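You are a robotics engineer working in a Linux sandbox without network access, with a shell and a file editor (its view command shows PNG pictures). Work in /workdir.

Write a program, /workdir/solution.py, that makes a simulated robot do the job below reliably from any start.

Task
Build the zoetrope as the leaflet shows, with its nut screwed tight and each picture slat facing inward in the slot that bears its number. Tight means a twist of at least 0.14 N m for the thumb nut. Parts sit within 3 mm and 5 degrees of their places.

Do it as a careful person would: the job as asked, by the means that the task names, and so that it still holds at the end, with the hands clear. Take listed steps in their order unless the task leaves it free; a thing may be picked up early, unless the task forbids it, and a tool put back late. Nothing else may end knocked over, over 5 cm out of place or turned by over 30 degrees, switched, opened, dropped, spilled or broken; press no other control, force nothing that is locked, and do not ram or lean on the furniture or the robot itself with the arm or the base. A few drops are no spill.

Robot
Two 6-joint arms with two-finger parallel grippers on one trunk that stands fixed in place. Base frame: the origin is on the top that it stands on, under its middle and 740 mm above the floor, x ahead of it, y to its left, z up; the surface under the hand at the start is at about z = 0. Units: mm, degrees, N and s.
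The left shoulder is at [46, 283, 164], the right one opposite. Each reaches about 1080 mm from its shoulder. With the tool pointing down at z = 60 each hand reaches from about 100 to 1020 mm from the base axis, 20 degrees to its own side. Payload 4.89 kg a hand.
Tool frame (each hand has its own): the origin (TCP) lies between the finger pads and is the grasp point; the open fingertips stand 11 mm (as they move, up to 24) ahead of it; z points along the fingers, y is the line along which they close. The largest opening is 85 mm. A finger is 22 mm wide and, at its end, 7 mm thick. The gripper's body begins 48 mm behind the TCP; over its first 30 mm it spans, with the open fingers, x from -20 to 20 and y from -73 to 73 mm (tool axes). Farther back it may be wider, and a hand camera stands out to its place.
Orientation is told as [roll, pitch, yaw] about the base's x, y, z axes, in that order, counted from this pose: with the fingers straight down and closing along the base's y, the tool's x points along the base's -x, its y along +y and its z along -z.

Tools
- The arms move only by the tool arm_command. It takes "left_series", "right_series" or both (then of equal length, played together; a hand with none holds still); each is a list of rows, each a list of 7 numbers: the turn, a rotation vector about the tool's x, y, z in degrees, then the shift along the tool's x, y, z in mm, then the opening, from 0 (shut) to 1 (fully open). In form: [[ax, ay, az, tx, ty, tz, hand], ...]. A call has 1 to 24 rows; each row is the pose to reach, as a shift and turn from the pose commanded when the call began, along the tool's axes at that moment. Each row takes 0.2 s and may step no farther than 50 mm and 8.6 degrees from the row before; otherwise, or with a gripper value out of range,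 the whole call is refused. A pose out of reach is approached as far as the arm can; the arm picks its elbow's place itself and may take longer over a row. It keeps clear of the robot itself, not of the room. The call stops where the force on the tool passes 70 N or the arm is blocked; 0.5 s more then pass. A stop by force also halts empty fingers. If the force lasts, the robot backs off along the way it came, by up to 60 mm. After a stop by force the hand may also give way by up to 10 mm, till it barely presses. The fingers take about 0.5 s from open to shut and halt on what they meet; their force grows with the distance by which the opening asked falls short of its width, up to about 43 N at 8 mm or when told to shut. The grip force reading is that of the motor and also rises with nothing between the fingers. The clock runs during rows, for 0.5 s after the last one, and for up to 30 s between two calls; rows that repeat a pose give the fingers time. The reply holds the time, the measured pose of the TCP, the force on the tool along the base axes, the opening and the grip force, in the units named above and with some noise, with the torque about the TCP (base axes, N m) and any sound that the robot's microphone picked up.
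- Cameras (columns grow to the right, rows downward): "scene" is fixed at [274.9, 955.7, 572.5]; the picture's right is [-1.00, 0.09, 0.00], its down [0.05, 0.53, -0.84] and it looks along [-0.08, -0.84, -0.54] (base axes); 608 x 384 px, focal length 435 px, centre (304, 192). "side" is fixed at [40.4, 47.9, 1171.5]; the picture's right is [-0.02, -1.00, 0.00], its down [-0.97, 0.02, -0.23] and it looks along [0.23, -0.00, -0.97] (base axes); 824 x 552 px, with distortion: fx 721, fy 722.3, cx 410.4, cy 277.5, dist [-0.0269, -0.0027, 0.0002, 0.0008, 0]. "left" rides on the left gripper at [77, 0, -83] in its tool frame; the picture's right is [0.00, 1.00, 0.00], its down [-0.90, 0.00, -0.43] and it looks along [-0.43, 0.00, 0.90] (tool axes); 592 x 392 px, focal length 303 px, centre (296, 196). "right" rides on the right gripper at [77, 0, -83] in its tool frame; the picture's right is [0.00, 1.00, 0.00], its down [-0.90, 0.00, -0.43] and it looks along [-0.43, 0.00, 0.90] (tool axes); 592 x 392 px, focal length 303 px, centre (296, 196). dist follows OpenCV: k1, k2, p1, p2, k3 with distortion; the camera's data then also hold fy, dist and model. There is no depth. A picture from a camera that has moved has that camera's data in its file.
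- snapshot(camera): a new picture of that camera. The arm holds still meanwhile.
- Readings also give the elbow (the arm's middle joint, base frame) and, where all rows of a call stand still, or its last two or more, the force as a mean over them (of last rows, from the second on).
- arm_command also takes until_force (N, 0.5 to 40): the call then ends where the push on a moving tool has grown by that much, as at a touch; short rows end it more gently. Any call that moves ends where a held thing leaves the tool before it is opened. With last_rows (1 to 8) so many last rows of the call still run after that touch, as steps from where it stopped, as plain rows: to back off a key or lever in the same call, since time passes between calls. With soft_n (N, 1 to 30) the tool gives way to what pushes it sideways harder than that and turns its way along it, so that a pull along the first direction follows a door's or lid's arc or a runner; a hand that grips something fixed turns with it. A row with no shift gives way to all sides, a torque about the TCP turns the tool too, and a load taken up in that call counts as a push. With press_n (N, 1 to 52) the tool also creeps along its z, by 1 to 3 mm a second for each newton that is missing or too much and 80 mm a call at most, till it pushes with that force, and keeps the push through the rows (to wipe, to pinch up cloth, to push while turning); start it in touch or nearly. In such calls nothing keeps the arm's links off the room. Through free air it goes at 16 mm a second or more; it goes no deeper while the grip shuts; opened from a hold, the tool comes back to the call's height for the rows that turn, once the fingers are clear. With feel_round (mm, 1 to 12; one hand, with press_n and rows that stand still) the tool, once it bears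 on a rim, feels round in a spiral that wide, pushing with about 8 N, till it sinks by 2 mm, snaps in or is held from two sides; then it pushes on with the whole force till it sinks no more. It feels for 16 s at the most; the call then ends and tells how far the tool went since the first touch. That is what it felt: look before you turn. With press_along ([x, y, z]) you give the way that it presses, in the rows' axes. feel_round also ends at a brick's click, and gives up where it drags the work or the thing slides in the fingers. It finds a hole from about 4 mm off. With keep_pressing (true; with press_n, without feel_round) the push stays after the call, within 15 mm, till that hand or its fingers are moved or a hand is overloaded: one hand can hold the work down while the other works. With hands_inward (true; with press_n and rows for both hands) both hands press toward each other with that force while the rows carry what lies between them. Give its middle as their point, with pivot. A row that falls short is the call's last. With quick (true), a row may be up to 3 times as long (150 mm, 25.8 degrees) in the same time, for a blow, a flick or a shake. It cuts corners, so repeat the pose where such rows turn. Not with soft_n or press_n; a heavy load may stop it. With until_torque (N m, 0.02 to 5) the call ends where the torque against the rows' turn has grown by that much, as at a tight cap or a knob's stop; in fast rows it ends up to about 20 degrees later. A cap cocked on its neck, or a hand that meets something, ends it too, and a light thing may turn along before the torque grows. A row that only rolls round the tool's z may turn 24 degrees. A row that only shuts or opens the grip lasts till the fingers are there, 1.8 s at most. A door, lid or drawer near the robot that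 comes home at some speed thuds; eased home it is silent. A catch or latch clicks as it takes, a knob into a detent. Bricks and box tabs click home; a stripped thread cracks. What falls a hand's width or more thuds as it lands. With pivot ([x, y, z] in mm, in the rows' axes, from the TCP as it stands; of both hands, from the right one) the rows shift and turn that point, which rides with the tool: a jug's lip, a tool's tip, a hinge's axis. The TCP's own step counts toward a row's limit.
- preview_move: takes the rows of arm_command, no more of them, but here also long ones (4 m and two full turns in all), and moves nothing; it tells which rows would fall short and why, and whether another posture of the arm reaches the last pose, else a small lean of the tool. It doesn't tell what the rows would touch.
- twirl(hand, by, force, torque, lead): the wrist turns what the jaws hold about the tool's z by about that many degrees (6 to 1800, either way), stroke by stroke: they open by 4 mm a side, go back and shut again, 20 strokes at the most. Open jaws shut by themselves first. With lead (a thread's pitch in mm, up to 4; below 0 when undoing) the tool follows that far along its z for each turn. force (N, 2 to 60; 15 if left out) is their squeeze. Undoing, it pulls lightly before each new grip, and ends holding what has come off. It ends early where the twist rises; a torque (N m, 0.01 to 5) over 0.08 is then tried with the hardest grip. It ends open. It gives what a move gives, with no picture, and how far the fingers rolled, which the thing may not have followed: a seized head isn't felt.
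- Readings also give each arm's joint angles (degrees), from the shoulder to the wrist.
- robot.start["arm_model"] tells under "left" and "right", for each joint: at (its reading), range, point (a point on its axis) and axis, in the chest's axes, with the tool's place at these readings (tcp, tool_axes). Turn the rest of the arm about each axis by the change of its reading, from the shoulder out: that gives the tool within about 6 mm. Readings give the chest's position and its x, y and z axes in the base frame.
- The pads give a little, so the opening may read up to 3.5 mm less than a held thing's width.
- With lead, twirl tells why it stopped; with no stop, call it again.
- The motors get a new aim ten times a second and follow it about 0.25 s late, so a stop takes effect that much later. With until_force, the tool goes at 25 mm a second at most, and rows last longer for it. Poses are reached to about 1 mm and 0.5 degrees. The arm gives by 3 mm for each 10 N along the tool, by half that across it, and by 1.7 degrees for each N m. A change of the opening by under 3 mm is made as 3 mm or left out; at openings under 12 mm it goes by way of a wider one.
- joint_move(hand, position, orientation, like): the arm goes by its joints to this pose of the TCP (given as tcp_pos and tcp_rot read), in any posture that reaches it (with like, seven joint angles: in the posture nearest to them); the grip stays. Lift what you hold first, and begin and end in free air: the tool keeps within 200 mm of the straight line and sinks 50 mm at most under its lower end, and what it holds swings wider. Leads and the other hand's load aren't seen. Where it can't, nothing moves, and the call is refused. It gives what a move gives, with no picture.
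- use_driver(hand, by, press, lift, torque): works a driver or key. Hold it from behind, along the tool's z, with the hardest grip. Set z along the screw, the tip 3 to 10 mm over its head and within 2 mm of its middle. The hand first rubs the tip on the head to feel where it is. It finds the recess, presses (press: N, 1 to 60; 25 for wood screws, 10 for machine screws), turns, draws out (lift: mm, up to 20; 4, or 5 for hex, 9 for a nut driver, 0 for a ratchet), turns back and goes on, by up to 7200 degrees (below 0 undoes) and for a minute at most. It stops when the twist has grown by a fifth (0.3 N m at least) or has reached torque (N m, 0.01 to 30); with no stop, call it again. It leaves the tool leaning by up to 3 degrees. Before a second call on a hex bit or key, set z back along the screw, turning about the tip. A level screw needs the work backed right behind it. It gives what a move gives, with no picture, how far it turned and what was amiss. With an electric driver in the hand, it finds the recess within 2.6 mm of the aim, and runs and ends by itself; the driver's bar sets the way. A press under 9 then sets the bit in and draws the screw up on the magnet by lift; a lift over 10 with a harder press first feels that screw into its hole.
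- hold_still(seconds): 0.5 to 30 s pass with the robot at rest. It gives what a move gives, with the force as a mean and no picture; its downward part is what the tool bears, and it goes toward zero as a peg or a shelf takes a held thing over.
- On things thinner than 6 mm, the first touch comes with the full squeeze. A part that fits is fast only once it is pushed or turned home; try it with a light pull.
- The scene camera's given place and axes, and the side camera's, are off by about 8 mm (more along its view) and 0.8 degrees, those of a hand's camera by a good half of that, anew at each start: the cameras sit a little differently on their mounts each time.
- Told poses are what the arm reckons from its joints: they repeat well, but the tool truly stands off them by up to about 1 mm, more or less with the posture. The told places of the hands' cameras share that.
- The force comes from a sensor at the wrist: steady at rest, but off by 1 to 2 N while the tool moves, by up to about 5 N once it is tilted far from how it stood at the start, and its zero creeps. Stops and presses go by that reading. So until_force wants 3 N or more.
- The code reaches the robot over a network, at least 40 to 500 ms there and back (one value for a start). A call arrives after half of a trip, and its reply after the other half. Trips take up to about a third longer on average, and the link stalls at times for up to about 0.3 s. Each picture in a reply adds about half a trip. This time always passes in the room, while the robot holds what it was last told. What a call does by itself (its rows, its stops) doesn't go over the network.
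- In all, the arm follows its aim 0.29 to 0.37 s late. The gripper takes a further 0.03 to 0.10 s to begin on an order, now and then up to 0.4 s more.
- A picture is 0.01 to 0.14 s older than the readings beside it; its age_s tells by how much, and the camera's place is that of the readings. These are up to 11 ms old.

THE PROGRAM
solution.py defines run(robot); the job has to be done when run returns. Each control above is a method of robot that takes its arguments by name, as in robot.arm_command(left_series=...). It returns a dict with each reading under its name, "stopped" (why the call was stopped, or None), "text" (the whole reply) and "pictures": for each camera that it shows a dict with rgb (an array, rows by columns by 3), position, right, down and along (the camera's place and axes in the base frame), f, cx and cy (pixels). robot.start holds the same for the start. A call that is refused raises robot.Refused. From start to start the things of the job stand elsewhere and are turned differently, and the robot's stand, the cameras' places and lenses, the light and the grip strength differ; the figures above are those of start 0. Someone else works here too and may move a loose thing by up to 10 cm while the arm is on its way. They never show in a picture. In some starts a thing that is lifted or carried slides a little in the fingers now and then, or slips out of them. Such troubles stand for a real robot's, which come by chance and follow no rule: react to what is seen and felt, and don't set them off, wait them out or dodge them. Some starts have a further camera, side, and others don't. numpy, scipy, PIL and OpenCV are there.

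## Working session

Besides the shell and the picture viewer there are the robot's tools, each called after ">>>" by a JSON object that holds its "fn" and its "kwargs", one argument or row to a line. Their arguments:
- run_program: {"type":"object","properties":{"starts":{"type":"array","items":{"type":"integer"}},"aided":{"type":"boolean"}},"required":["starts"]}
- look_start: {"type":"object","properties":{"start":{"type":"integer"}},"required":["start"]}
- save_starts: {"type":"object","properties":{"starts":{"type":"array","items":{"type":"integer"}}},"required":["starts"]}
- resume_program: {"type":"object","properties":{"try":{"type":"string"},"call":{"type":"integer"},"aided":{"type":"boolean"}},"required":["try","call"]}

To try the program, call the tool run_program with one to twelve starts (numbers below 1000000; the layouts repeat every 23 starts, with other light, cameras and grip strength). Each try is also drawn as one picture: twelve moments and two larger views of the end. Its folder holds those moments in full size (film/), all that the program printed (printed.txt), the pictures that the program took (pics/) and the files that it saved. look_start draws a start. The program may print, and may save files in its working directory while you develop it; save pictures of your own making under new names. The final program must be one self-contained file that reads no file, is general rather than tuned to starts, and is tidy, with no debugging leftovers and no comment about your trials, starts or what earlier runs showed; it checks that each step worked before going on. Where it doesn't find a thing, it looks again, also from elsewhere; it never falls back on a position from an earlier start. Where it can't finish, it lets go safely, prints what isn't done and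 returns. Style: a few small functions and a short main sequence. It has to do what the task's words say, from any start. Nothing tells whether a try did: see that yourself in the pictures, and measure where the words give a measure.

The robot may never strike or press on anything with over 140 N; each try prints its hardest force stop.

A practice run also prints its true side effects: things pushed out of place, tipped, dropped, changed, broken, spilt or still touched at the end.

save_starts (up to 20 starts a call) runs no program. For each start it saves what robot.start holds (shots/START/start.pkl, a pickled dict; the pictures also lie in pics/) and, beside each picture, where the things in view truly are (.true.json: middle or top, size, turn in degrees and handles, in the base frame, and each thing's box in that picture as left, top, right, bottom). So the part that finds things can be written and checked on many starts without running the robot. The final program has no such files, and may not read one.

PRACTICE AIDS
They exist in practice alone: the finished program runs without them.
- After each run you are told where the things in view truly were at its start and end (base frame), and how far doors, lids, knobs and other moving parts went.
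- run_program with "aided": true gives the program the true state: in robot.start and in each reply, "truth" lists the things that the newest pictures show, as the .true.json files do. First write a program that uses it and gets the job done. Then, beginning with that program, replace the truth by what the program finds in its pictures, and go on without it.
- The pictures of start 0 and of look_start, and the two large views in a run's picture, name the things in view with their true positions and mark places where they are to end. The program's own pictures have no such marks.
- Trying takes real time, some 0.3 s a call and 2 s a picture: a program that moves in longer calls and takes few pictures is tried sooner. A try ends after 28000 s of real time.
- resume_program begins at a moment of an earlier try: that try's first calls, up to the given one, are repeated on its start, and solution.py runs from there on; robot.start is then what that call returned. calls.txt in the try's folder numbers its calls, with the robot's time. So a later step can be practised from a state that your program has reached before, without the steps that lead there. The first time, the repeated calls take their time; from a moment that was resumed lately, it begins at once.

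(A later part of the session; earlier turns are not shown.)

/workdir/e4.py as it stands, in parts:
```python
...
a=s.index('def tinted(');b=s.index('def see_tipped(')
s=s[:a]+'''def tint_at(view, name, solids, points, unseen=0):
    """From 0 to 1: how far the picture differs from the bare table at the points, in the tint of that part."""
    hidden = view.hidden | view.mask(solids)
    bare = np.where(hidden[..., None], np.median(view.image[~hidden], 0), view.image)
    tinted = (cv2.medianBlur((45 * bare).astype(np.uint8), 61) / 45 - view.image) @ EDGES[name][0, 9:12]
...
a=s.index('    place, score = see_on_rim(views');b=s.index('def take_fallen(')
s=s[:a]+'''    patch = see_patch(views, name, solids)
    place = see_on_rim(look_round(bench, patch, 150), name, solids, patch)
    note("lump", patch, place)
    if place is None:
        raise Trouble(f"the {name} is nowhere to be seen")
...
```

>>> {"fn": "run_program", "kwargs": {
  "starts": [309,310,311,312,313,314,315,316,317,318,319,320]
}}

```text
start 309: the program ran to its end; ended at 1282 s after 968 calls; force stops 0; side effects: none; picture: runs/084_start309/film.png
truly, at the start (base frame, mm): zoetrope foot middle [338.0, 120.0, 50.0], turned -103.0 degrees; steel collar middle [185.0, 156.0, 7.0], turned -115.0 degrees; slotted drum middle [242.0, 505.0, 13.0], turned -98.0 degrees; picture slat middle [315.0, -46.0, 53.0], turned -90.0 degrees; picture slat middle [220.0, 266.0, 53.0], turned -90.0 degrees; picture slat middle [410.0, 266.0, 53.0], turned -90.0 degrees; picture slat middle [220.0, -46.0, 53.0], turned -90.0 degrees; picture slat middle [315.0, 266.0, 53.0], turned -90.0 degrees; picture slat middle [410.0, -46.0, 53.0], turned -90.0 degrees; picture slat middle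 [220.0, 330.0, 53.0], turned -90.0 degrees; picture slat middle [315.0, -110.0, 53.0], turned -90.0 degrees; picture slat middle [410.0, -110.0, 53.0], turned -90.0 degrees; picture slat middle [315.0, 330.0, 53.0], turned -90.0 degrees; picture slat middle [220.0, -110.0, 53.0], turned -90.0 degrees; picture slat middle [410.0, 330.0, 53.0], turned -90.0 degrees; red hoop middle [348.0, -289.0, 10.0], turned -94.0 degrees
truly, at the end (base frame, mm): zoetrope foot middle [338.0, 119.0, 50.0], turned -103.0 degrees; steel collar middle [338.0, 119.0, 57.0], turned -120.0 degrees; slotted drum middle [338.0, 119.0, 77.0], turned -90.0 degrees; picture slat middle [424.0, 119.0, 118.0], turned -90.0 degrees; picture slat middle [412.0, 76.0, 118.0], turned -120.0 degrees; picture slat middle [381.0, 44.0, 118.0], turned -150.0 degrees; picture slat middle [338.0, 33.0, 118.0], turned -180.0 degrees; picture slat middle [296.0, 44.0, 118.0], turned 150.0 degrees; picture slat middle [264.0, 76.0, 118.0], turned 120.0 degrees; picture slat middle [253.0, 118.0, 118.0], turned 90.0 degrees; picture slat middle [264.0, 162.0, 118.0], turned 60.0 degrees; picture slat middle [295.0, 193.0, 118.0], turned 30.0 degrees; picture slat middle [338.0, 205.0, 118.0], turned 0.0 degrees; picture slat middle [381.0, 193.0, 118.0], turned -30.0 degrees; picture slat middle [413.0, 162.0, 118.0], turned -60.0 degrees; red hoop middle [339.0, 119.0, 159.0], turned -96.0 degrees

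start 310: the program ran to its end; ended at 1765 s after 1186 calls; force stops 0; side effects: none; picture: runs/084_start310/film.png
truly, at the start (base frame, mm): zoetrope foot middle [362.0, 127.0, 50.0], turned -114.0 degrees; steel collar middle [166.0, 101.0, 7.0], turned -119.0 degrees; slotted drum middle [363.0, 516.0, 13.0], turned -78.0 degrees; picture slat middle [315.0, -46.0, 53.0], turned -90.0 degrees; picture slat middle [220.0, 266.0, 53.0], turned -90.0 degrees; picture slat middle [410.0, 266.0, 53.0], turned -90.0 degrees; picture slat middle [220.0, -46.0, 53.0], turned -90.0 degrees; picture slat middle [315.0, 266.0, 53.0], turned -90.0 degrees; picture slat middle [410.0, -46.0, 53.0], turned -90.0 degrees; picture slat middle [220.0, 330.0, 53.0], turned -90.0 degrees; picture slat middle [315.0, -110.0, 53.0], turned -90.0 degrees; picture slat middle [410.0, -110.0, 53.0], turned -90.0 degrees; picture slat middle [315.0, 330.0, 53.0], turned -90.0 degrees; picture slat middle [220.0, -110.0, 53.0], turned -90.0 degrees; picture slat middle [410.0, 330.0, 53.0], turned -90.0 degrees; red hoop middle [234.0, -305.0, 10.0], turned -98.0 degrees
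truly, at the end (base frame, mm): zoetrope foot middle [362.0, 126.0, 50.0], turned -114.0 degrees; steel collar middle [362.0, 126.0, 57.0], turned -120.0 degrees; slotted drum middle [362.0, 126.0, 77.0], turned -75.0 degrees; picture slat middle [446.0, 149.0, 118.0], turned -75.0 degrees; picture slat middle [446.0, 104.0, 118.0], turned -105.0 degrees; picture slat middle [423.0, 66.0, 118.0], turned -135.0 degrees; picture slat middle [385.0, 43.0, 118.0], turned -165.0 degrees; picture slat middle [340.0, 43.0, 118.0], turned 165.0 degrees; picture slat middle [302.0, 66.0, 118.0], turned 135.0 degrees; picture slat middle [279.0, 104.0, 118.0], turned 105.0 degrees; picture slat middle [279.0, 148.0, 118.0], turned 75.0 degrees; picture slat middle [302.0, 188.0, 118.0], turned 45.0 degrees; picture slat middle [340.0, 209.0, 118.0], turned 15.0 degrees; picture slat middle [385.0, 210.0, 118.0], turned -15.0 degrees; picture slat middle [423.0, 187.0, 118.0], turned -45.0 degrees; red hoop middle [363.0, 126.0, 159.0], turned -98.0 degrees

start 311: the program ran to its end; ended at 977 s after 839 calls; force stops 0; side effects: none; picture: runs/084_start311/film.png
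truly, at the start (base frame, mm): zoetrope foot middle [343.0, 78.0, 50.0], turned -93.0 degrees; steel collar middle [221.0, 199.0, 7.0], turned -82.0 degrees; slotted drum middle [318.0, 501.0, 13.0], turned -121.0 degrees; picture slat middle [315.0, -46.0, 53.0], turned -90.0 degrees; picture slat middle [220.0, 266.0, 53.0], turned -90.0 degrees; picture slat middle [410.0, 266.0, 53.0], turned -90.0 degrees; picture slat middle [220.0, -46.0, 53.0], turned -90.0 degrees; picture slat middle [315.0, 266.0, 53.0], turned -90.0 degrees; picture slat middle [410.0, -46.0, 53.0], turned -90.0 degrees; picture slat middle [220.0, 330.0, 53.0], turned -90.0 degrees; picture slat middle [315.0, -110.0, 53.0], turned -90.0 degrees; picture slat middle [410.0, -110.0, 53.0], turned -90.0 degrees; picture slat middle [315.0, 330.0, 53.0], turned -90.0 degrees; picture slat middle [220.0, -110.0, 53.0], turned -90.0 degrees; picture slat middle [410.0, 330.0, 53.0], turned -90.0 degrees; red hoop middle [265.0, -285.0, 10.0], turned -105.0 degrees
truly, at the end (base frame, mm): zoetrope foot middle [343.0, 78.0, 50.0], turned -93.0 degrees; steel collar middle [343.0, 77.0, 57.0], turned -81.0 degrees; slotted drum middle [343.0, 78.0, 77.0], turned -120.0 degrees; picture slat middle [417.0, 34.0, 118.0], turned -120.0 degrees; picture slat middle [386.0, 2.0, 118.0], turned -150.0 degrees; picture slat middle [342.0, -8.0, 118.0], turned 180.0 degrees; picture slat middle [300.0, 4.0, 118.0], turned 150.0 degrees; picture slat middle [269.0, 35.0, 118.0], turned 120.0 degrees; picture slat middle [257.0, 78.0, 118.0], turned 90.0 degrees; picture slat middle [269.0, 121.0, 118.0], turned 60.0 degrees; picture slat middle [301.0, 152.0, 118.0], turned 30.0 degrees; picture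 slat middle [344.0, 163.0, 118.0], turned 0.0 degrees; picture slat middle [387.0, 152.0, 118.0], turned -30.0 degrees; picture slat middle [418.0, 120.0, 118.0], turned -60.0 degrees; picture slat middle [429.0, 77.0, 118.0], turned -90.0 degrees; red hoop middle [344.0, 77.0, 159.0], turned -105.0 degrees

start 312: the program ran to its end; ended at 923 s after 821 calls; force stops 0; side effects: none; picture: runs/084_start312/film.png
truly, at the start (base frame, mm): zoetrope foot middle [359.0, 125.0, 50.0], turned -77.0 degrees; steel collar middle [157.0, 191.0, 7.0], turned -73.0 degrees; slotted drum middle [240.0, 518.0, 13.0], turned -108.0 degrees; picture slat middle [315.0, -46.0, 53.0], turned -90.0 degrees; picture slat middle [220.0, 266.0, 53.0], turned -90.0 degrees; picture slat middle [410.0, 266.0, 53.0], turned -90.0 degrees; picture slat middle [220.0, -46.0, 53.0], turned -90.0 degrees; picture slat middle [315.0, 266.0, 53.0], turned -90.0 degrees; picture slat middle [410.0, -46.0, 53.0], turned -90.0 degrees; picture slat middle [220.0, 330.0, 53.0], turned -90.0 degrees; picture slat middle [315.0, -110.0, 53.0], turned -90.0 degrees; picture slat middle [410.0, -110.0, 53.0], turned -90.0 degrees; picture slat middle [315.0, 330.0, 53.0], turned -90.0 degrees; picture slat middle [220.0, -110.0, 53.0], turned -90.0 degrees; picture slat middle [410.0, 330.0, 53.0], turned -90.0 degrees; red hoop middle [362.0, -307.0, 10.0], turned -112.0 degrees
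truly, at the end (base frame, mm): zoetrope foot middle [359.0, 125.0, 50.0], turned -78.0 degrees; steel collar middle [359.0, 125.0, 57.0], turned -74.0 degrees; slotted drum middle [359.0, 125.0, 77.0], turned -104.0 degrees; picture slat middle [442.0, 104.0, 118.0], turned -104.0 degrees; picture slat middle [420.0, 65.0, 118.0], turned -134.0 degrees; picture slat middle [382.0, 42.0, 118.0], turned -164.0 degrees; picture slat middle [337.0, 41.0, 118.0], turned 166.0 degrees; picture slat middle [299.0, 64.0, 118.0], turned 136.0 degrees; picture slat middle [276.0, 102.0, 118.0], turned 106.0 degrees; picture slat middle [275.0, 146.0, 118.0], turned 75.0 degrees; picture slat middle [298.0, 185.0, 118.0], turned 46.0 degrees; picture slat middle [336.0, 207.0, 118.0], turned 16.0 degrees; picture slat middle [381.0, 208.0, 118.0], turned -14.0 degrees; picture slat middle [419.0, 187.0, 118.0], turned -44.0 degrees; picture slat middle [441.0, 148.0, 118.0], turned -74.0 degrees; red hoop middle [358.0, 125.0, 159.0], turned -112.0 degrees

start 313: the program ran to its end; ended at 1270 s after 1002 calls; force stops 0; side effects: none; picture: runs/084_start313/film.png
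truly, at the start (base frame, mm): zoetrope foot middle [293.0, 47.0, 50.0], turned -78.0 degrees; steel collar middle [103.0, 105.0, 7.0], turned -76.0 degrees; slotted drum middle [254.0, 477.0, 13.0], turned -99.0 degrees; picture slat middle [265.0, -96.0, 53.0], turned -90.0 degrees; picture slat middle [170.0, 216.0, 53.0], turned -90.0 degrees; picture slat middle [360.0, 216.0, 53.0], turned -90.0 degrees; picture slat middle [170.0, -96.0, 53.0], turned -90.0 degrees; picture slat middle [265.0, 216.0, 53.0], turned -90.0 degrees; picture slat middle [360.0, -96.0, 53.0], turned -90.0 degrees; picture slat middle [170.0, 280.0, 53.0], turned -90.0 degrees; picture slat middle [265.0, -160.0, 53.0], turned -90.0 degrees; picture slat middle [360.0, -160.0, 53.0], turned -90.0 degrees; picture slat middle [265.0, 280.0, 53.0], turned -90.0 degrees; picture slat middle [170.0, -160.0, 53.0], turned -90.0 degrees; picture slat middle [360.0, 280.0, 53.0], turned -90.0 degrees; red hoop middle [368.0, -329.0, 10.0], turned -60.0 degrees
truly, at the end (base frame, mm): zoetrope foot middle [293.0, 46.0, 50.0], turned -79.0 degrees; steel collar middle [293.0, 47.0, 57.0], turned -76.0 degrees; slotted drum middle [293.0, 47.0, 77.0], turned -91.0 degrees; picture slat middle [379.0, 46.0, 118.0], turned -91.0 degrees; picture slat middle [366.0, 3.0, 118.0], turned -121.0 degrees; picture slat middle [334.0, -28.0, 118.0], turned -151.0 degrees; picture slat middle [291.0, -39.0, 118.0], turned 179.0 degrees; picture slat middle [249.0, -27.0, 118.0], turned 149.0 degrees; picture slat middle [217.0, 5.0, 118.0], turned 119.0 degrees; picture slat middle [207.0, 48.0, 118.0], turned 89.0 degrees; picture slat middle [219.0, 91.0, 118.0], turned 59.0 degrees; picture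 slat middle [251.0, 122.0, 118.0], turned 29.0 degrees; picture slat middle [294.0, 133.0, 118.0], turned -1.0 degrees; picture slat middle [337.0, 120.0, 118.0], turned -31.0 degrees; picture slat middle [368.0, 89.0, 118.0], turned -61.0 degrees; red hoop middle [294.0, 47.0, 159.0], turned -60.0 degrees

start 314: the program ran to its end; ended at 1113 s after 902 calls; force stops 0; side effects: none; picture: runs/084_start314/film.png
truly, at the start (base frame, mm): zoetrope foot middle [283.0, 29.0, 50.0], turned -99.0 degrees; steel collar middle [120.0, 110.0, 7.0], turned -86.0 degrees; slotted drum middle [364.0, 440.0, 13.0], turned -88.0 degrees; picture slat middle [265.0, -96.0, 53.0], turned -90.0 degrees; picture slat middle [170.0, 216.0, 53.0], turned -90.0 degrees; picture slat middle [360.0, 216.0, 53.0], turned -90.0 degrees; picture slat middle [170.0, -96.0, 53.0], turned -90.0 degrees; picture slat middle [265.0, 216.0, 53.0], turned -90.0 degrees; picture slat middle [360.0, -96.0, 53.0], turned -90.0 degrees; picture slat middle [170.0, 280.0, 53.0], turned -90.0 degrees; picture slat middle [265.0, -160.0, 53.0], turned -90.0 degrees; picture slat middle [360.0, -160.0, 53.0], turned -90.0 degrees; picture slat middle [265.0, 280.0, 53.0], turned -90.0 degrees; picture slat middle [170.0, -160.0, 53.0], turned -90.0 degrees; picture slat middle [360.0, 280.0, 53.0], turned -90.0 degrees; red hoop middle [290.0, -323.0, 10.0], turned -103.0 degrees
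truly, at the end (base frame, mm): zoetrope foot middle [282.0, 28.0, 50.0], turned -99.0 degrees; steel collar middle [282.0, 28.0, 57.0], turned -81.0 degrees; slotted drum middle [282.0, 29.0, 77.0], turned -91.0 degrees; picture slat middle [369.0, 28.0, 118.0], turned -91.0 degrees; picture slat middle [355.0, -15.0, 118.0], turned -121.0 degrees; picture slat middle [324.0, -45.0, 118.0], turned -151.0 degrees; picture slat middle [281.0, -58.0, 118.0], turned 179.0 degrees; picture slat middle [238.0, -46.0, 118.0], turned 149.0 degrees; picture slat middle [208.0, -13.0, 118.0], turned 119.0 degrees; picture slat middle [197.0, 30.0, 118.0], turned 89.0 degrees; picture slat middle [209.0, 72.0, 118.0], turned 59.0 degrees; picture slat middle [240.0, 104.0, 118.0], turned 29.0 degrees; picture slat middle [284.0, 115.0, 118.0], turned -1.0 degrees; picture slat middle [326.0, 102.0, 118.0], turned -31.0 degrees; picture slat middle [357.0, 70.0, 118.0], turned -61.0 degrees; red hoop middle [282.0, 29.0, 159.0], turned -100.0 degrees

start 315: the program ran to its end; ended at 1411 s after 937 calls; force stops 0; side effects: none; picture: runs/084_start315/film.png
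truly, at the start (base frame, mm): zoetrope foot middle [324.0, 101.0, 50.0], turned -92.0 degrees; steel collar middle [195.0, 115.0, 7.0], turned -122.0 degrees; slotted drum middle [268.0, 507.0, 13.0], turned -108.0 degrees; picture slat middle [315.0, -46.0, 53.0], turned -90.0 degrees; picture slat middle [220.0, 266.0, 53.0], turned -90.0 degrees; picture slat middle [410.0, 266.0, 53.0], turned -90.0 degrees; picture slat middle [220.0, -46.0, 53.0], turned -90.0 degrees; picture slat middle [315.0, 266.0, 53.0], turned -90.0 degrees; picture slat middle [410.0, -46.0, 53.0], turned -90.0 degrees; picture slat middle [220.0, 330.0, 53.0], turned -90.0 degrees; picture slat middle [315.0, -110.0, 53.0], turned -90.0 degrees; picture slat middle [410.0, -110.0, 53.0], turned -90.0 degrees; picture slat middle [315.0, 330.0, 53.0], turned -90.0 degrees; picture slat middle [220.0, -110.0, 53.0], turned -90.0 degrees; picture slat middle [410.0, 330.0, 53.0], turned -90.0 degrees; red hoop middle [342.0, -308.0, 10.0], turned -95.0 degrees
truly, at the end (base frame, mm): zoetrope foot middle [324.0, 100.0, 50.0], turned -92.0 degrees; steel collar middle [324.0, 100.0, 57.0], turned -121.0 degrees; slotted drum middle [324.0, 100.0, 77.0], turned -104.0 degrees; picture slat middle [407.0, 79.0, 118.0], turned -104.0 degrees; picture slat middle [385.0, 40.0, 118.0], turned -134.0 degrees; picture slat middle [347.0, 17.0, 118.0], turned -164.0 degrees; picture slat middle [303.0, 17.0, 118.0], turned 166.0 degrees; picture slat middle [264.0, 39.0, 118.0], turned 136.0 degrees; picture slat middle [242.0, 77.0, 118.0], turned 106.0 degrees; picture slat middle [240.0, 121.0, 118.0], turned 76.0 degrees; picture slat middle [263.0, 160.0, 118.0], turned 46.0 degrees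; picture slat middle [301.0, 183.0, 118.0], turned 15.0 degrees; picture slat middle [345.0, 183.0, 118.0], turned -14.0 degrees; picture slat middle [384.0, 161.0, 118.0], turned -44.0 degrees; picture slat middle [407.0, 123.0, 118.0], turned -74.0 degrees; red hoop middle [324.0, 99.0, 159.0], turned -96.0 degrees

start 316: the program ran to its end; ended at 1615 s after 1172 calls; force stops 0; side effects: none; picture: runs/084_start316/film.png
truly, at the start (base frame, mm): zoetrope foot middle [357.0, 135.0, 50.0], turned -86.0 degrees; steel collar middle [211.0, 114.0, 7.0], turned -106.0 degrees; slotted drum middle [265.0, 504.0, 13.0], turned -116.0 degrees; picture slat middle [315.0, -46.0, 53.0], turned -90.0 degrees; picture slat middle [220.0, 266.0, 53.0], turned -90.0 degrees; picture slat middle [410.0, 266.0, 53.0], turned -90.0 degrees; picture slat middle [220.0, -46.0, 53.0], turned -90.0 degrees; picture slat middle [315.0, 266.0, 53.0], turned -90.0 degrees; picture slat middle [410.0, -46.0, 53.0], turned -90.0 degrees; picture slat middle [220.0, 330.0, 53.0], turned -90.0 degrees; picture slat middle [315.0, -110.0, 53.0], turned -90.0 degrees; picture slat middle [410.0, -110.0, 53.0], turned -90.0 degrees; picture slat middle [315.0, 330.0, 53.0], turned -90.0 degrees; picture slat middle [220.0, -110.0, 53.0], turned -90.0 degrees; picture slat middle [410.0, 330.0, 53.0], turned -90.0 degrees; red hoop middle [394.0, -257.0, 10.0], turned -97.0 degrees
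truly, at the end (base frame, mm): zoetrope foot middle [356.0, 134.0, 50.0], turned -86.0 degrees; steel collar middle [356.0, 134.0, 57.0], turned -107.0 degrees; slotted drum middle [356.0, 134.0, 77.0], turned -118.0 degrees; picture slat middle [431.0, 94.0, 118.0], turned -118.0 degrees; picture slat middle [401.0, 62.0, 118.0], turned -148.0 degrees; picture slat middle [359.0, 48.0, 118.0], turned -178.0 degrees; picture slat middle [315.0, 58.0, 118.0], turned 152.0 degrees; picture slat middle [283.0, 89.0, 118.0], turned 122.0 degrees; picture slat middle [270.0, 131.0, 118.0], turned 92.0 degrees; picture slat middle [280.0, 174.0, 118.0], turned 62.0 degrees; picture slat middle [311.0, 206.0, 118.0], turned 32.0 degrees; picture slat middle [354.0, 220.0, 118.0], turned 2.0 degrees; picture slat middle [397.0, 209.0, 118.0], turned -28.0 degrees; picture slat middle [429.0, 178.0, 118.0], turned -58.0 degrees; picture slat middle [442.0, 136.0, 118.0], turned -88.0 degrees; red hoop middle [356.0, 134.0, 159.0], turned -97.0 degrees

start 317: the program ran to its end; ended at 1227 s after 1023 calls; force stops 0; side effects: none; picture: runs/084_start317/film.png
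truly, at the start (base frame, mm): zoetrope foot middle [289.0, 83.0, 50.0], turned -93.0 degrees; steel collar middle [101.0, 121.0, 7.0], turned -124.0 degrees; slotted drum middle [248.0, 455.0, 13.0], turned -105.0 degrees; picture slat middle [265.0, -96.0, 53.0], turned -90.0 degrees; picture slat middle [170.0, 216.0, 53.0], turned -90.0 degrees; picture slat middle [360.0, 216.0, 53.0], turned -90.0 degrees; picture slat middle [170.0, -96.0, 53.0], turned -90.0 degrees; picture slat middle [265.0, 216.0, 53.0], turned -90.0 degrees; picture slat middle [360.0, -96.0, 53.0], turned -90.0 degrees; picture slat middle [170.0, 280.0, 53.0], turned -90.0 degrees; picture slat middle [265.0, -160.0, 53.0], turned -90.0 degrees; picture slat middle [360.0, -160.0, 53.0], turned -90.0 degrees; picture slat middle [265.0, 280.0, 53.0], turned -90.0 degrees; picture slat middle [170.0, -160.0, 53.0], turned -90.0 degrees; picture slat middle [360.0, 280.0, 53.0], turned -90.0 degrees; red hoop middle [245.0, -342.0, 10.0], turned -69.0 degrees
truly, at the end (base frame, mm): zoetrope foot middle [288.0, 82.0, 50.0], turned -93.0 degrees; steel collar middle [288.0, 82.0, 57.0], turned -124.0 degrees; slotted drum middle [288.0, 83.0, 77.0], turned -106.0 degrees; picture slat middle [371.0, 59.0, 118.0], turned -106.0 degrees; picture slat middle [348.0, 21.0, 118.0], turned -136.0 degrees; picture slat middle [309.0, -1.0, 118.0], turned -166.0 degrees; picture slat middle [264.0, -1.0, 118.0], turned 164.0 degrees; picture slat middle [227.0, 23.0, 118.0], turned 134.0 degrees; picture slat middle [205.0, 62.0, 118.0], turned 104.0 degrees; picture slat middle [206.0, 106.0, 118.0], turned 74.0 degrees; picture slat middle [229.0, 144.0, 118.0], turned 44.0 degrees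; picture slat middle [268.0, 165.0, 118.0], turned 14.0 degrees; picture slat middle [312.0, 165.0, 118.0], turned -16.0 degrees; picture slat middle [350.0, 143.0, 118.0], turned -46.0 degrees; picture slat middle [371.0, 103.0, 118.0], turned -76.0 degrees; red hoop middle [289.0, 81.0, 159.0], turned -69.0 degrees

start 318: the program ran to its end; ended at 1015 s after 816 calls; force stops 0; side effects: none; picture: runs/084_start318/film.png
truly, at the start (base frame, mm): zoetrope foot middle [357.0, 137.0, 50.0], turned -72.0 degrees; steel collar middle [203.0, 140.0, 7.0], turned -128.0 degrees; slotted drum middle [357.0, 507.0, 13.0], turned -96.0 degrees; picture slat middle [315.0, -46.0, 53.0], turned -90.0 degrees; picture slat middle [220.0, 266.0, 53.0], turned -90.0 degrees; picture slat middle [410.0, 266.0, 53.0], turned -90.0 degrees; picture slat middle [220.0, -46.0, 53.0], turned -90.0 degrees; picture slat middle [315.0, 266.0, 53.0], turned -90.0 degrees; picture slat middle [410.0, -46.0, 53.0], turned -90.0 degrees; picture slat middle [220.0, 330.0, 53.0], turned -90.0 degrees; picture slat middle [315.0, -110.0, 53.0], turned -90.0 degrees; picture slat middle [410.0, -110.0, 53.0], turned -90.0 degrees; picture slat middle [315.0, 330.0, 53.0], turned -90.0 degrees; picture slat middle [220.0, -110.0, 53.0], turned -90.0 degrees; picture slat middle [410.0, 330.0, 53.0], turned -90.0 degrees; red hoop middle [259.0, -266.0, 10.0], turned -103.0 degrees
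truly, at the end (base frame, mm): zoetrope foot middle [356.0, 136.0, 50.0], turned -72.0 degrees; steel collar middle [357.0, 136.0, 57.0], turned -127.0 degrees; slotted drum middle [357.0, 136.0, 77.0], turned -105.0 degrees; picture slat middle [439.0, 114.0, 118.0], turned -105.0 degrees; picture slat middle [417.0, 75.0, 118.0], turned -135.0 degrees; picture slat middle [379.0, 54.0, 118.0], turned -165.0 degrees; picture slat middle [334.0, 53.0, 118.0], turned 165.0 degrees; picture slat middle [295.0, 75.0, 118.0], turned 135.0 degrees; picture slat middle [273.0, 114.0, 118.0], turned 105.0 degrees; picture slat middle [273.0, 159.0, 118.0], turned 75.0 degrees; picture slat middle [295.0, 198.0, 118.0], turned 45.0 degrees; picture slat middle [334.0, 219.0, 118.0], turned 15.0 degrees; picture slat middle [379.0, 220.0, 118.0], turned -15.0 degrees; picture slat middle [417.0, 197.0, 118.0], turned -45.0 degrees; picture slat middle [440.0, 158.0, 118.0], turned -75.0 degrees; red hoop middle [356.0, 137.0, 159.0], turned -118.0 degrees

start 319: the program ran to its end; ended at 1062 s after 875 calls; force stops 0; side effects: none; picture: runs/084_start319/film.png
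truly, at the start (base frame, mm): zoetrope foot middle [335.0, 83.0, 50.0], turned -97.0 degrees; steel collar middle [175.0, 99.0, 7.0], turned -72.0 degrees; slotted drum middle [296.0, 477.0, 13.0], turned -99.0 degrees; picture slat middle [315.0, -46.0, 53.0], turned -90.0 degrees; picture slat middle [220.0, 266.0, 53.0], turned -90.0 degrees; picture slat middle [410.0, 266.0, 53.0], turned -90.0 degrees; picture slat middle [220.0, -46.0, 53.0], turned -90.0 degrees; picture slat middle [315.0, 266.0, 53.0], turned -90.0 degrees; picture slat middle [410.0, -46.0, 53.0], turned -90.0 degrees; picture slat middle [220.0, 330.0, 53.0], turned -90.0 degrees; picture slat middle [315.0, -110.0, 53.0], turned -90.0 degrees; picture slat middle [410.0, -110.0, 53.0], turned -90.0 degrees; picture slat middle [315.0, 330.0, 53.0], turned -90.0 degrees; picture slat middle [220.0, -110.0, 53.0], turned -90.0 degrees; picture slat middle [410.0, 330.0, 53.0], turned -90.0 degrees; red hoop middle [233.0, -270.0, 10.0], turned -81.0 degrees
truly, at the end (base frame, mm): zoetrope foot middle [334.0, 82.0, 50.0], turned -97.0 degrees; steel collar middle [335.0, 82.0, 57.0], turned -72.0 degrees; slotted drum middle [335.0, 82.0, 77.0], turned -105.0 degrees; picture slat middle [417.0, 60.0, 118.0], turned -105.0 degrees; picture slat middle [395.0, 21.0, 118.0], turned -135.0 degrees; picture slat middle [356.0, -1.0, 118.0], turned -165.0 degrees; picture slat middle [312.0, -1.0, 118.0], turned 164.0 degrees; picture slat middle [274.0, 22.0, 118.0], turned 135.0 degrees; picture slat middle [252.0, 61.0, 118.0], turned 105.0 degrees; picture slat middle [252.0, 105.0, 118.0], turned 75.0 degrees; picture slat middle [274.0, 144.0, 118.0], turned 45.0 degrees;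 picture slat middle [312.0, 166.0, 118.0], turned 15.0 degrees; picture slat middle [357.0, 165.0, 118.0], turned -15.0 degrees; picture slat middle [396.0, 143.0, 118.0], turned -45.0 degrees; picture slat middle [418.0, 104.0, 118.0], turned -75.0 degrees; red hoop middle [336.0, 83.0, 159.0], turned -82.0 degrees

start 320: the program ran to its end; ended at 1255 s after 954 calls; force stops 0; side effects: none; picture: runs/084_start320/film.png
truly, at the start (base frame, mm): zoetrope foot middle [355.0, 88.0, 50.0], turned -91.0 degrees; steel collar middle [151.0, 122.0, 7.0], turned -114.0 degrees; slotted drum middle [322.0, 474.0, 13.0], turned -89.0 degrees; picture slat middle [315.0, -46.0, 53.0], turned -90.0 degrees; picture slat middle [220.0, 266.0, 53.0], turned -90.0 degrees; picture slat middle [410.0, 266.0, 53.0], turned -90.0 degrees; picture slat middle [220.0, -46.0, 53.0], turned -90.0 degrees; picture slat middle [315.0, 266.0, 53.0], turned -90.0 degrees; picture slat middle [410.0, -46.0, 53.0], turned -90.0 degrees; picture slat middle [220.0, 330.0, 53.0], turned -90.0 degrees; picture slat middle [315.0, -110.0, 53.0], turned -90.0 degrees; picture slat middle [410.0, -110.0, 53.0], turned -90.0 degrees; picture slat middle [315.0, 330.0, 53.0], turned -90.0 degrees; picture slat middle [220.0, -110.0, 53.0], turned -90.0 degrees; picture slat middle [410.0, 330.0, 53.0], turned -90.0 degrees; red hoop middle [237.0, -287.0, 10.0], turned -84.0 degrees
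truly, at the end (base frame, mm): zoetrope foot middle [355.0, 87.0, 50.0], turned -91.0 degrees; steel collar middle [355.0, 87.0, 57.0], turned -116.0 degrees; slotted drum middle [355.0, 88.0, 77.0], turned -91.0 degrees; picture slat middle [441.0, 86.0, 118.0], turned -91.0 degrees; picture slat middle [428.0, 43.0, 118.0], turned -121.0 degrees; picture slat middle [397.0, 12.0, 118.0], turned -151.0 degrees; picture slat middle [353.0, 2.0, 118.0], turned 179.0 degrees; picture slat middle [311.0, 13.0, 118.0], turned 149.0 degrees; picture slat middle [280.0, 46.0, 118.0], turned 119.0 degrees; picture slat middle [269.0, 89.0, 118.0], turned 89.0 degrees; picture slat middle [281.0, 132.0, 118.0], turned 59.0 degrees; picture slat middle [313.0, 163.0, 118.0], turned 29.0 degrees; picture slat middle [356.0, 173.0, 118.0], turned -1.0 degrees; picture slat middle [399.0, 161.0, 118.0], turned -31.0 degrees; picture slat middle [430.0, 129.0, 118.0], turned -61.0 degrees; red hoop middle [355.0, 87.0, 159.0], turned -85.0 degrees
```

```bash
cd /workdir; export OMP_NUM_THREADS=1; cat runs/084_*/printed.txt; cmp solution.py runs/084_start309/solution.py && echo same; cat > fin.py <<'E'
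import glob,sys,os,cv2,numpy as np,re
ims=[]
for d in sorted(glob.glob(f"runs/{sys.argv[1]}_start*")):
    fs=sorted(glob.glob(d+"/pics/*.png"),key=lambda f:int(os.path.basename(f).split("_")[0]))
    im=cv2.imread(fs[-1])[:,100:492].copy();cv2.putText(im,d[-3:],(5,20),0,.7,(0,255,255),2);ims.append(im)
    s="";n=0
    for l in open(d+"/calls.txt"):
        k=l.split()[3]
        if k=="arm_command": n+=1
        elif k!="preview_move": s+=(str(n) if n else "")+{"snapshot":".","twirl":"T"}.get(k,"?");n=0
    print(d[-3:],s)
ims+=[ims[0]*0]*(-len(ims)%4)
cv2.imwrite("v/a.png",np.vstack([np.hstack(ims[k:k+4]) for k in range(0,len(ims),4)]))
E
python3 fin.py 084
```

```text
same
309 4.2.2.1.1.2.1.2.1.4.1.1.2.1.2.1.4.9.3.6.6.4.2.1.6.2.5.4.3TTTT6.1.1.2.1.4.1.1.2.1.4.10.9.9.8.9.9.8.9.8.9.7.9.8.9.8.10.8.9.8.10.8.9.7.9.9.1.65.1.30.1.9.1.4.1.8.1.9.1.9.1.4.2.2.1.5.3.2.4.1.4.1.
310 4.2.2.1.1.2.1.2.1.4.1.1.2.1.2.1.4.9.4.6.1.7.2.2.1.5.4.2.1.5.2.2.2.6.2.5.4.3TTTT6.1.1.2.1.4.1.1.2.1.4.10.8.9.8.9.8.9.8.9.7.10.8.9.9.8.10.9.9.8.10.8.10.7.9.2.2.13.1.1.2.1.1.20.6.1.72.1.51.1.37.1.16.1.4.7.3.2.4.1.4.1.14.1.14.1.
311 4.2.2.1.1.2.1.2.1.4.1.1.2.1.2.1.4.1.8.4.6.1.5.4.2.1.5.2.5.4.3TTTT6.1.1.2.1.4.1.1.2.1.4.9.8.9.8.9.8.9.8.9.7.9.9.9.8.10.8.11.8.9.8.9.8.9.9.1.51.1.30.1.4.5.3.2.4.1.4.1.14.1.
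312 4.2.2.1.1.2.1.2.1.4.1.1.2.1.2.1.4.9.3.6.6.4.2.1.6.2.5.4.3TTTT6.1.1.2.1.4.2.1.2.1.4.9.8.9.8.9.8.9.8.9.7.10.8.9.8.9.8.9.8.9.8.9.7.9.9.1.30.1.16.1.4.6.3.2.4.1.4.1.14.1.
313 4.2.3.1.1.2.1.2.1.4.1.1.2.1.2.1.4.9.4.6.1.13.6.4.2.1.6.3.5.4.3TTTT6.1.1.2.2.4.1.1.2.1.4.9.8.9.8.9.8.9.8.9.7.9.8.9.8.9.9.10.8.10.8.9.7.9.9.1.72.1.44.1.16.1.9.1.4.6.3.2.4.1.4.1.14.1.
314 4.2.3.1.1.2.2.2.1.4.1.1.2.1.2.2.4.8.4.7.14.1.5.4.2.6.2.6.4.3TTTT6.1.1.2.2.4.1.1.2.1.4.9.8.9.8.9.8.9.8.9.7.9.8.9.8.9.9.10.8.10.8.9.7.9.7.1.65.1.23.1.9.1.2.6.3.2.4.1.1.1.15.1.14.1.
315 4.2.2.1.1.2.1.2.1.4.1.1.2.1.2.2.4.9.3.6.6.4.2.1.5.2.6.4.3TTTT6.1.1.2.1.4.1.1.2.1.4.9.8.9.8.9.8.9.8.9.7.9.8.9.8.9.8.9.8.9.8.9.7.9.9.2.72.1.30.1.16.1.9.1.4.6.3.2.4.1.4.1.14.1.14.1.
316 4.2.2.1.1.2.1.2.1.4.1.1.2.1.2.1.4.9.3.6.6.4.2.1.5.2.5.4.3TTTT6.1.1.2.1.4.1.1.2.1.4.9.8.9.8.9.8.9.8.9.7.10.9.9.8.10.8.10.8.9.8.9.8.9.9.1.79.1.44.1.23.1.16.1.16.1.23.1.23.1.16.1.9.1.9.1.9.1.4.6.3.2.4.1.4.1.14.1.
317 4.2.3.1.1.2.1.2.1.4.1.1.2.1.2.1.4.1.8.3.6.3.5.4.2.1.6.2.5.4.3TTTT6.1.1.2.1.4.1.1.2.1.4.9.8.9.8.9.8.9.9.9.7.10.8.9.8.10.8.9.8.9.8.9.8.9.9.1.65.1.23.1.23.1.23.1.23.1.16.1.4.7.3.2.4.1.4.1.14.1.
318 4.2.2.1.1.2.1.2.1.4.1.1.2.1.2.1.4.9.3.6.6.4.2.1.5.2.6.4.3TTTT6.1.1.2.1.4.1.1.2.1.4.9.8.9.8.9.8.9.8.9.7.10.8.9.8.10.8.9.8.9.8.9.7.9.9.1.30.1.23.1.16.1.4.6.3.2.4.1.4.1.14.1.
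319 4.2.3.1.1.2.1.2.1.4.1.1.2.1.2.1.4.9.4.6.6.4.2.1.6.2.2.6.2.5.4.3TTTT6.1.1.2.1.4.1.1.2.1.4.9.8.9.8.9.8.9.8.9.7.9.8.9.8.9.8.10.8.9.8.9.7.9.9.1.65.1.16.1.4.6.3.2.4.1.4.2.14.1.15.1.
320 4.2.2.1.1.2.1.2.1.4.1.1.2.1.2.1.4.9.3.6.6.4.2.6.2.5.4.3TTTT6.1.1.2.1.4.1.1.2.1.4.10.9.9.8.9.8.9.8.9.7.9.8.9.8.9.8.10.8.10.8.9.7.9.9.1.72.1.30.1.16.1.16.1.4.6.3.2.4.1.4.1.26.1.15.1.
```

View /workdir/v/a.png

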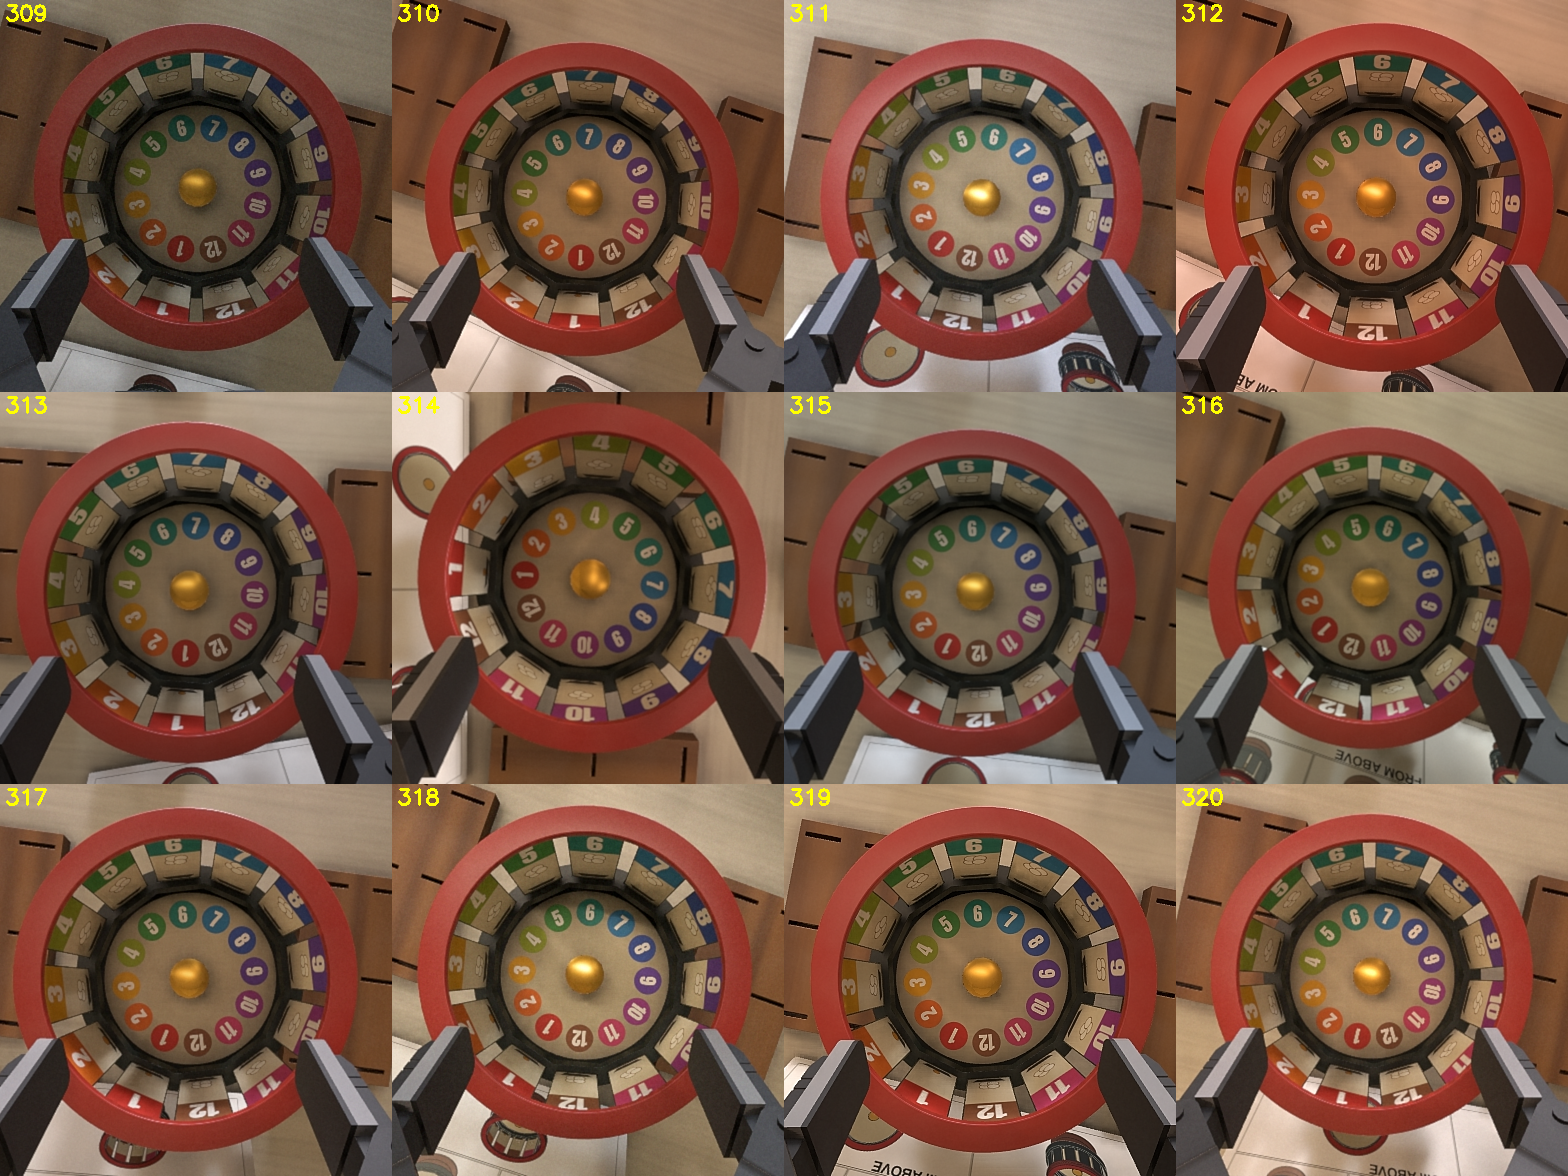

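```bash
cd /workdir; export OMP_NUM_THREADS=1; cat > sn.py <<'E'
import glob,sys,os,cv2,numpy as np
ims=[]
for a in sys.argv[1:]:
    run,ks=a.split(":");d=f"runs/{run}"
    fs=sorted((f for f in glob.glob(d+"/pics/*.png") if not os.path.basename(f).startswith("000_")),key=lambda f:int(os.path.basename(f).split("_")[0]))
    for k in ks.split(","):
        im=cv2.resize(cv2.imread(fs[int(k)]),(296,196),interpolation=cv2.INTER_AREA);cv2.putText(im,f"{run[-3:]} {k}",(5,16),0,.5,(0,255,255),2);ims.append(im)
ims+=[ims[0]*0]*(-len(ims)%6)
cv2.imwrite("v/a.png",np.vstack([np.hstack(ims[k:k+6]) for k in range(0,len(ims),6)]))
E
python3 sn.py 084_start310:19,20,21,22,23,24,25,26,27,28,29,30,31,32,33,34,35,36 084_start310:-26,-25,-24,-23,-22,-21,-20,-19,-18,-17,-16,-15 084_start319:23,24,25,26,27,28 084_start309:-19,-18,-17,-16,-15,-14,-11,-10,-9,-8,-7,-6
```

```text
(no output)
```

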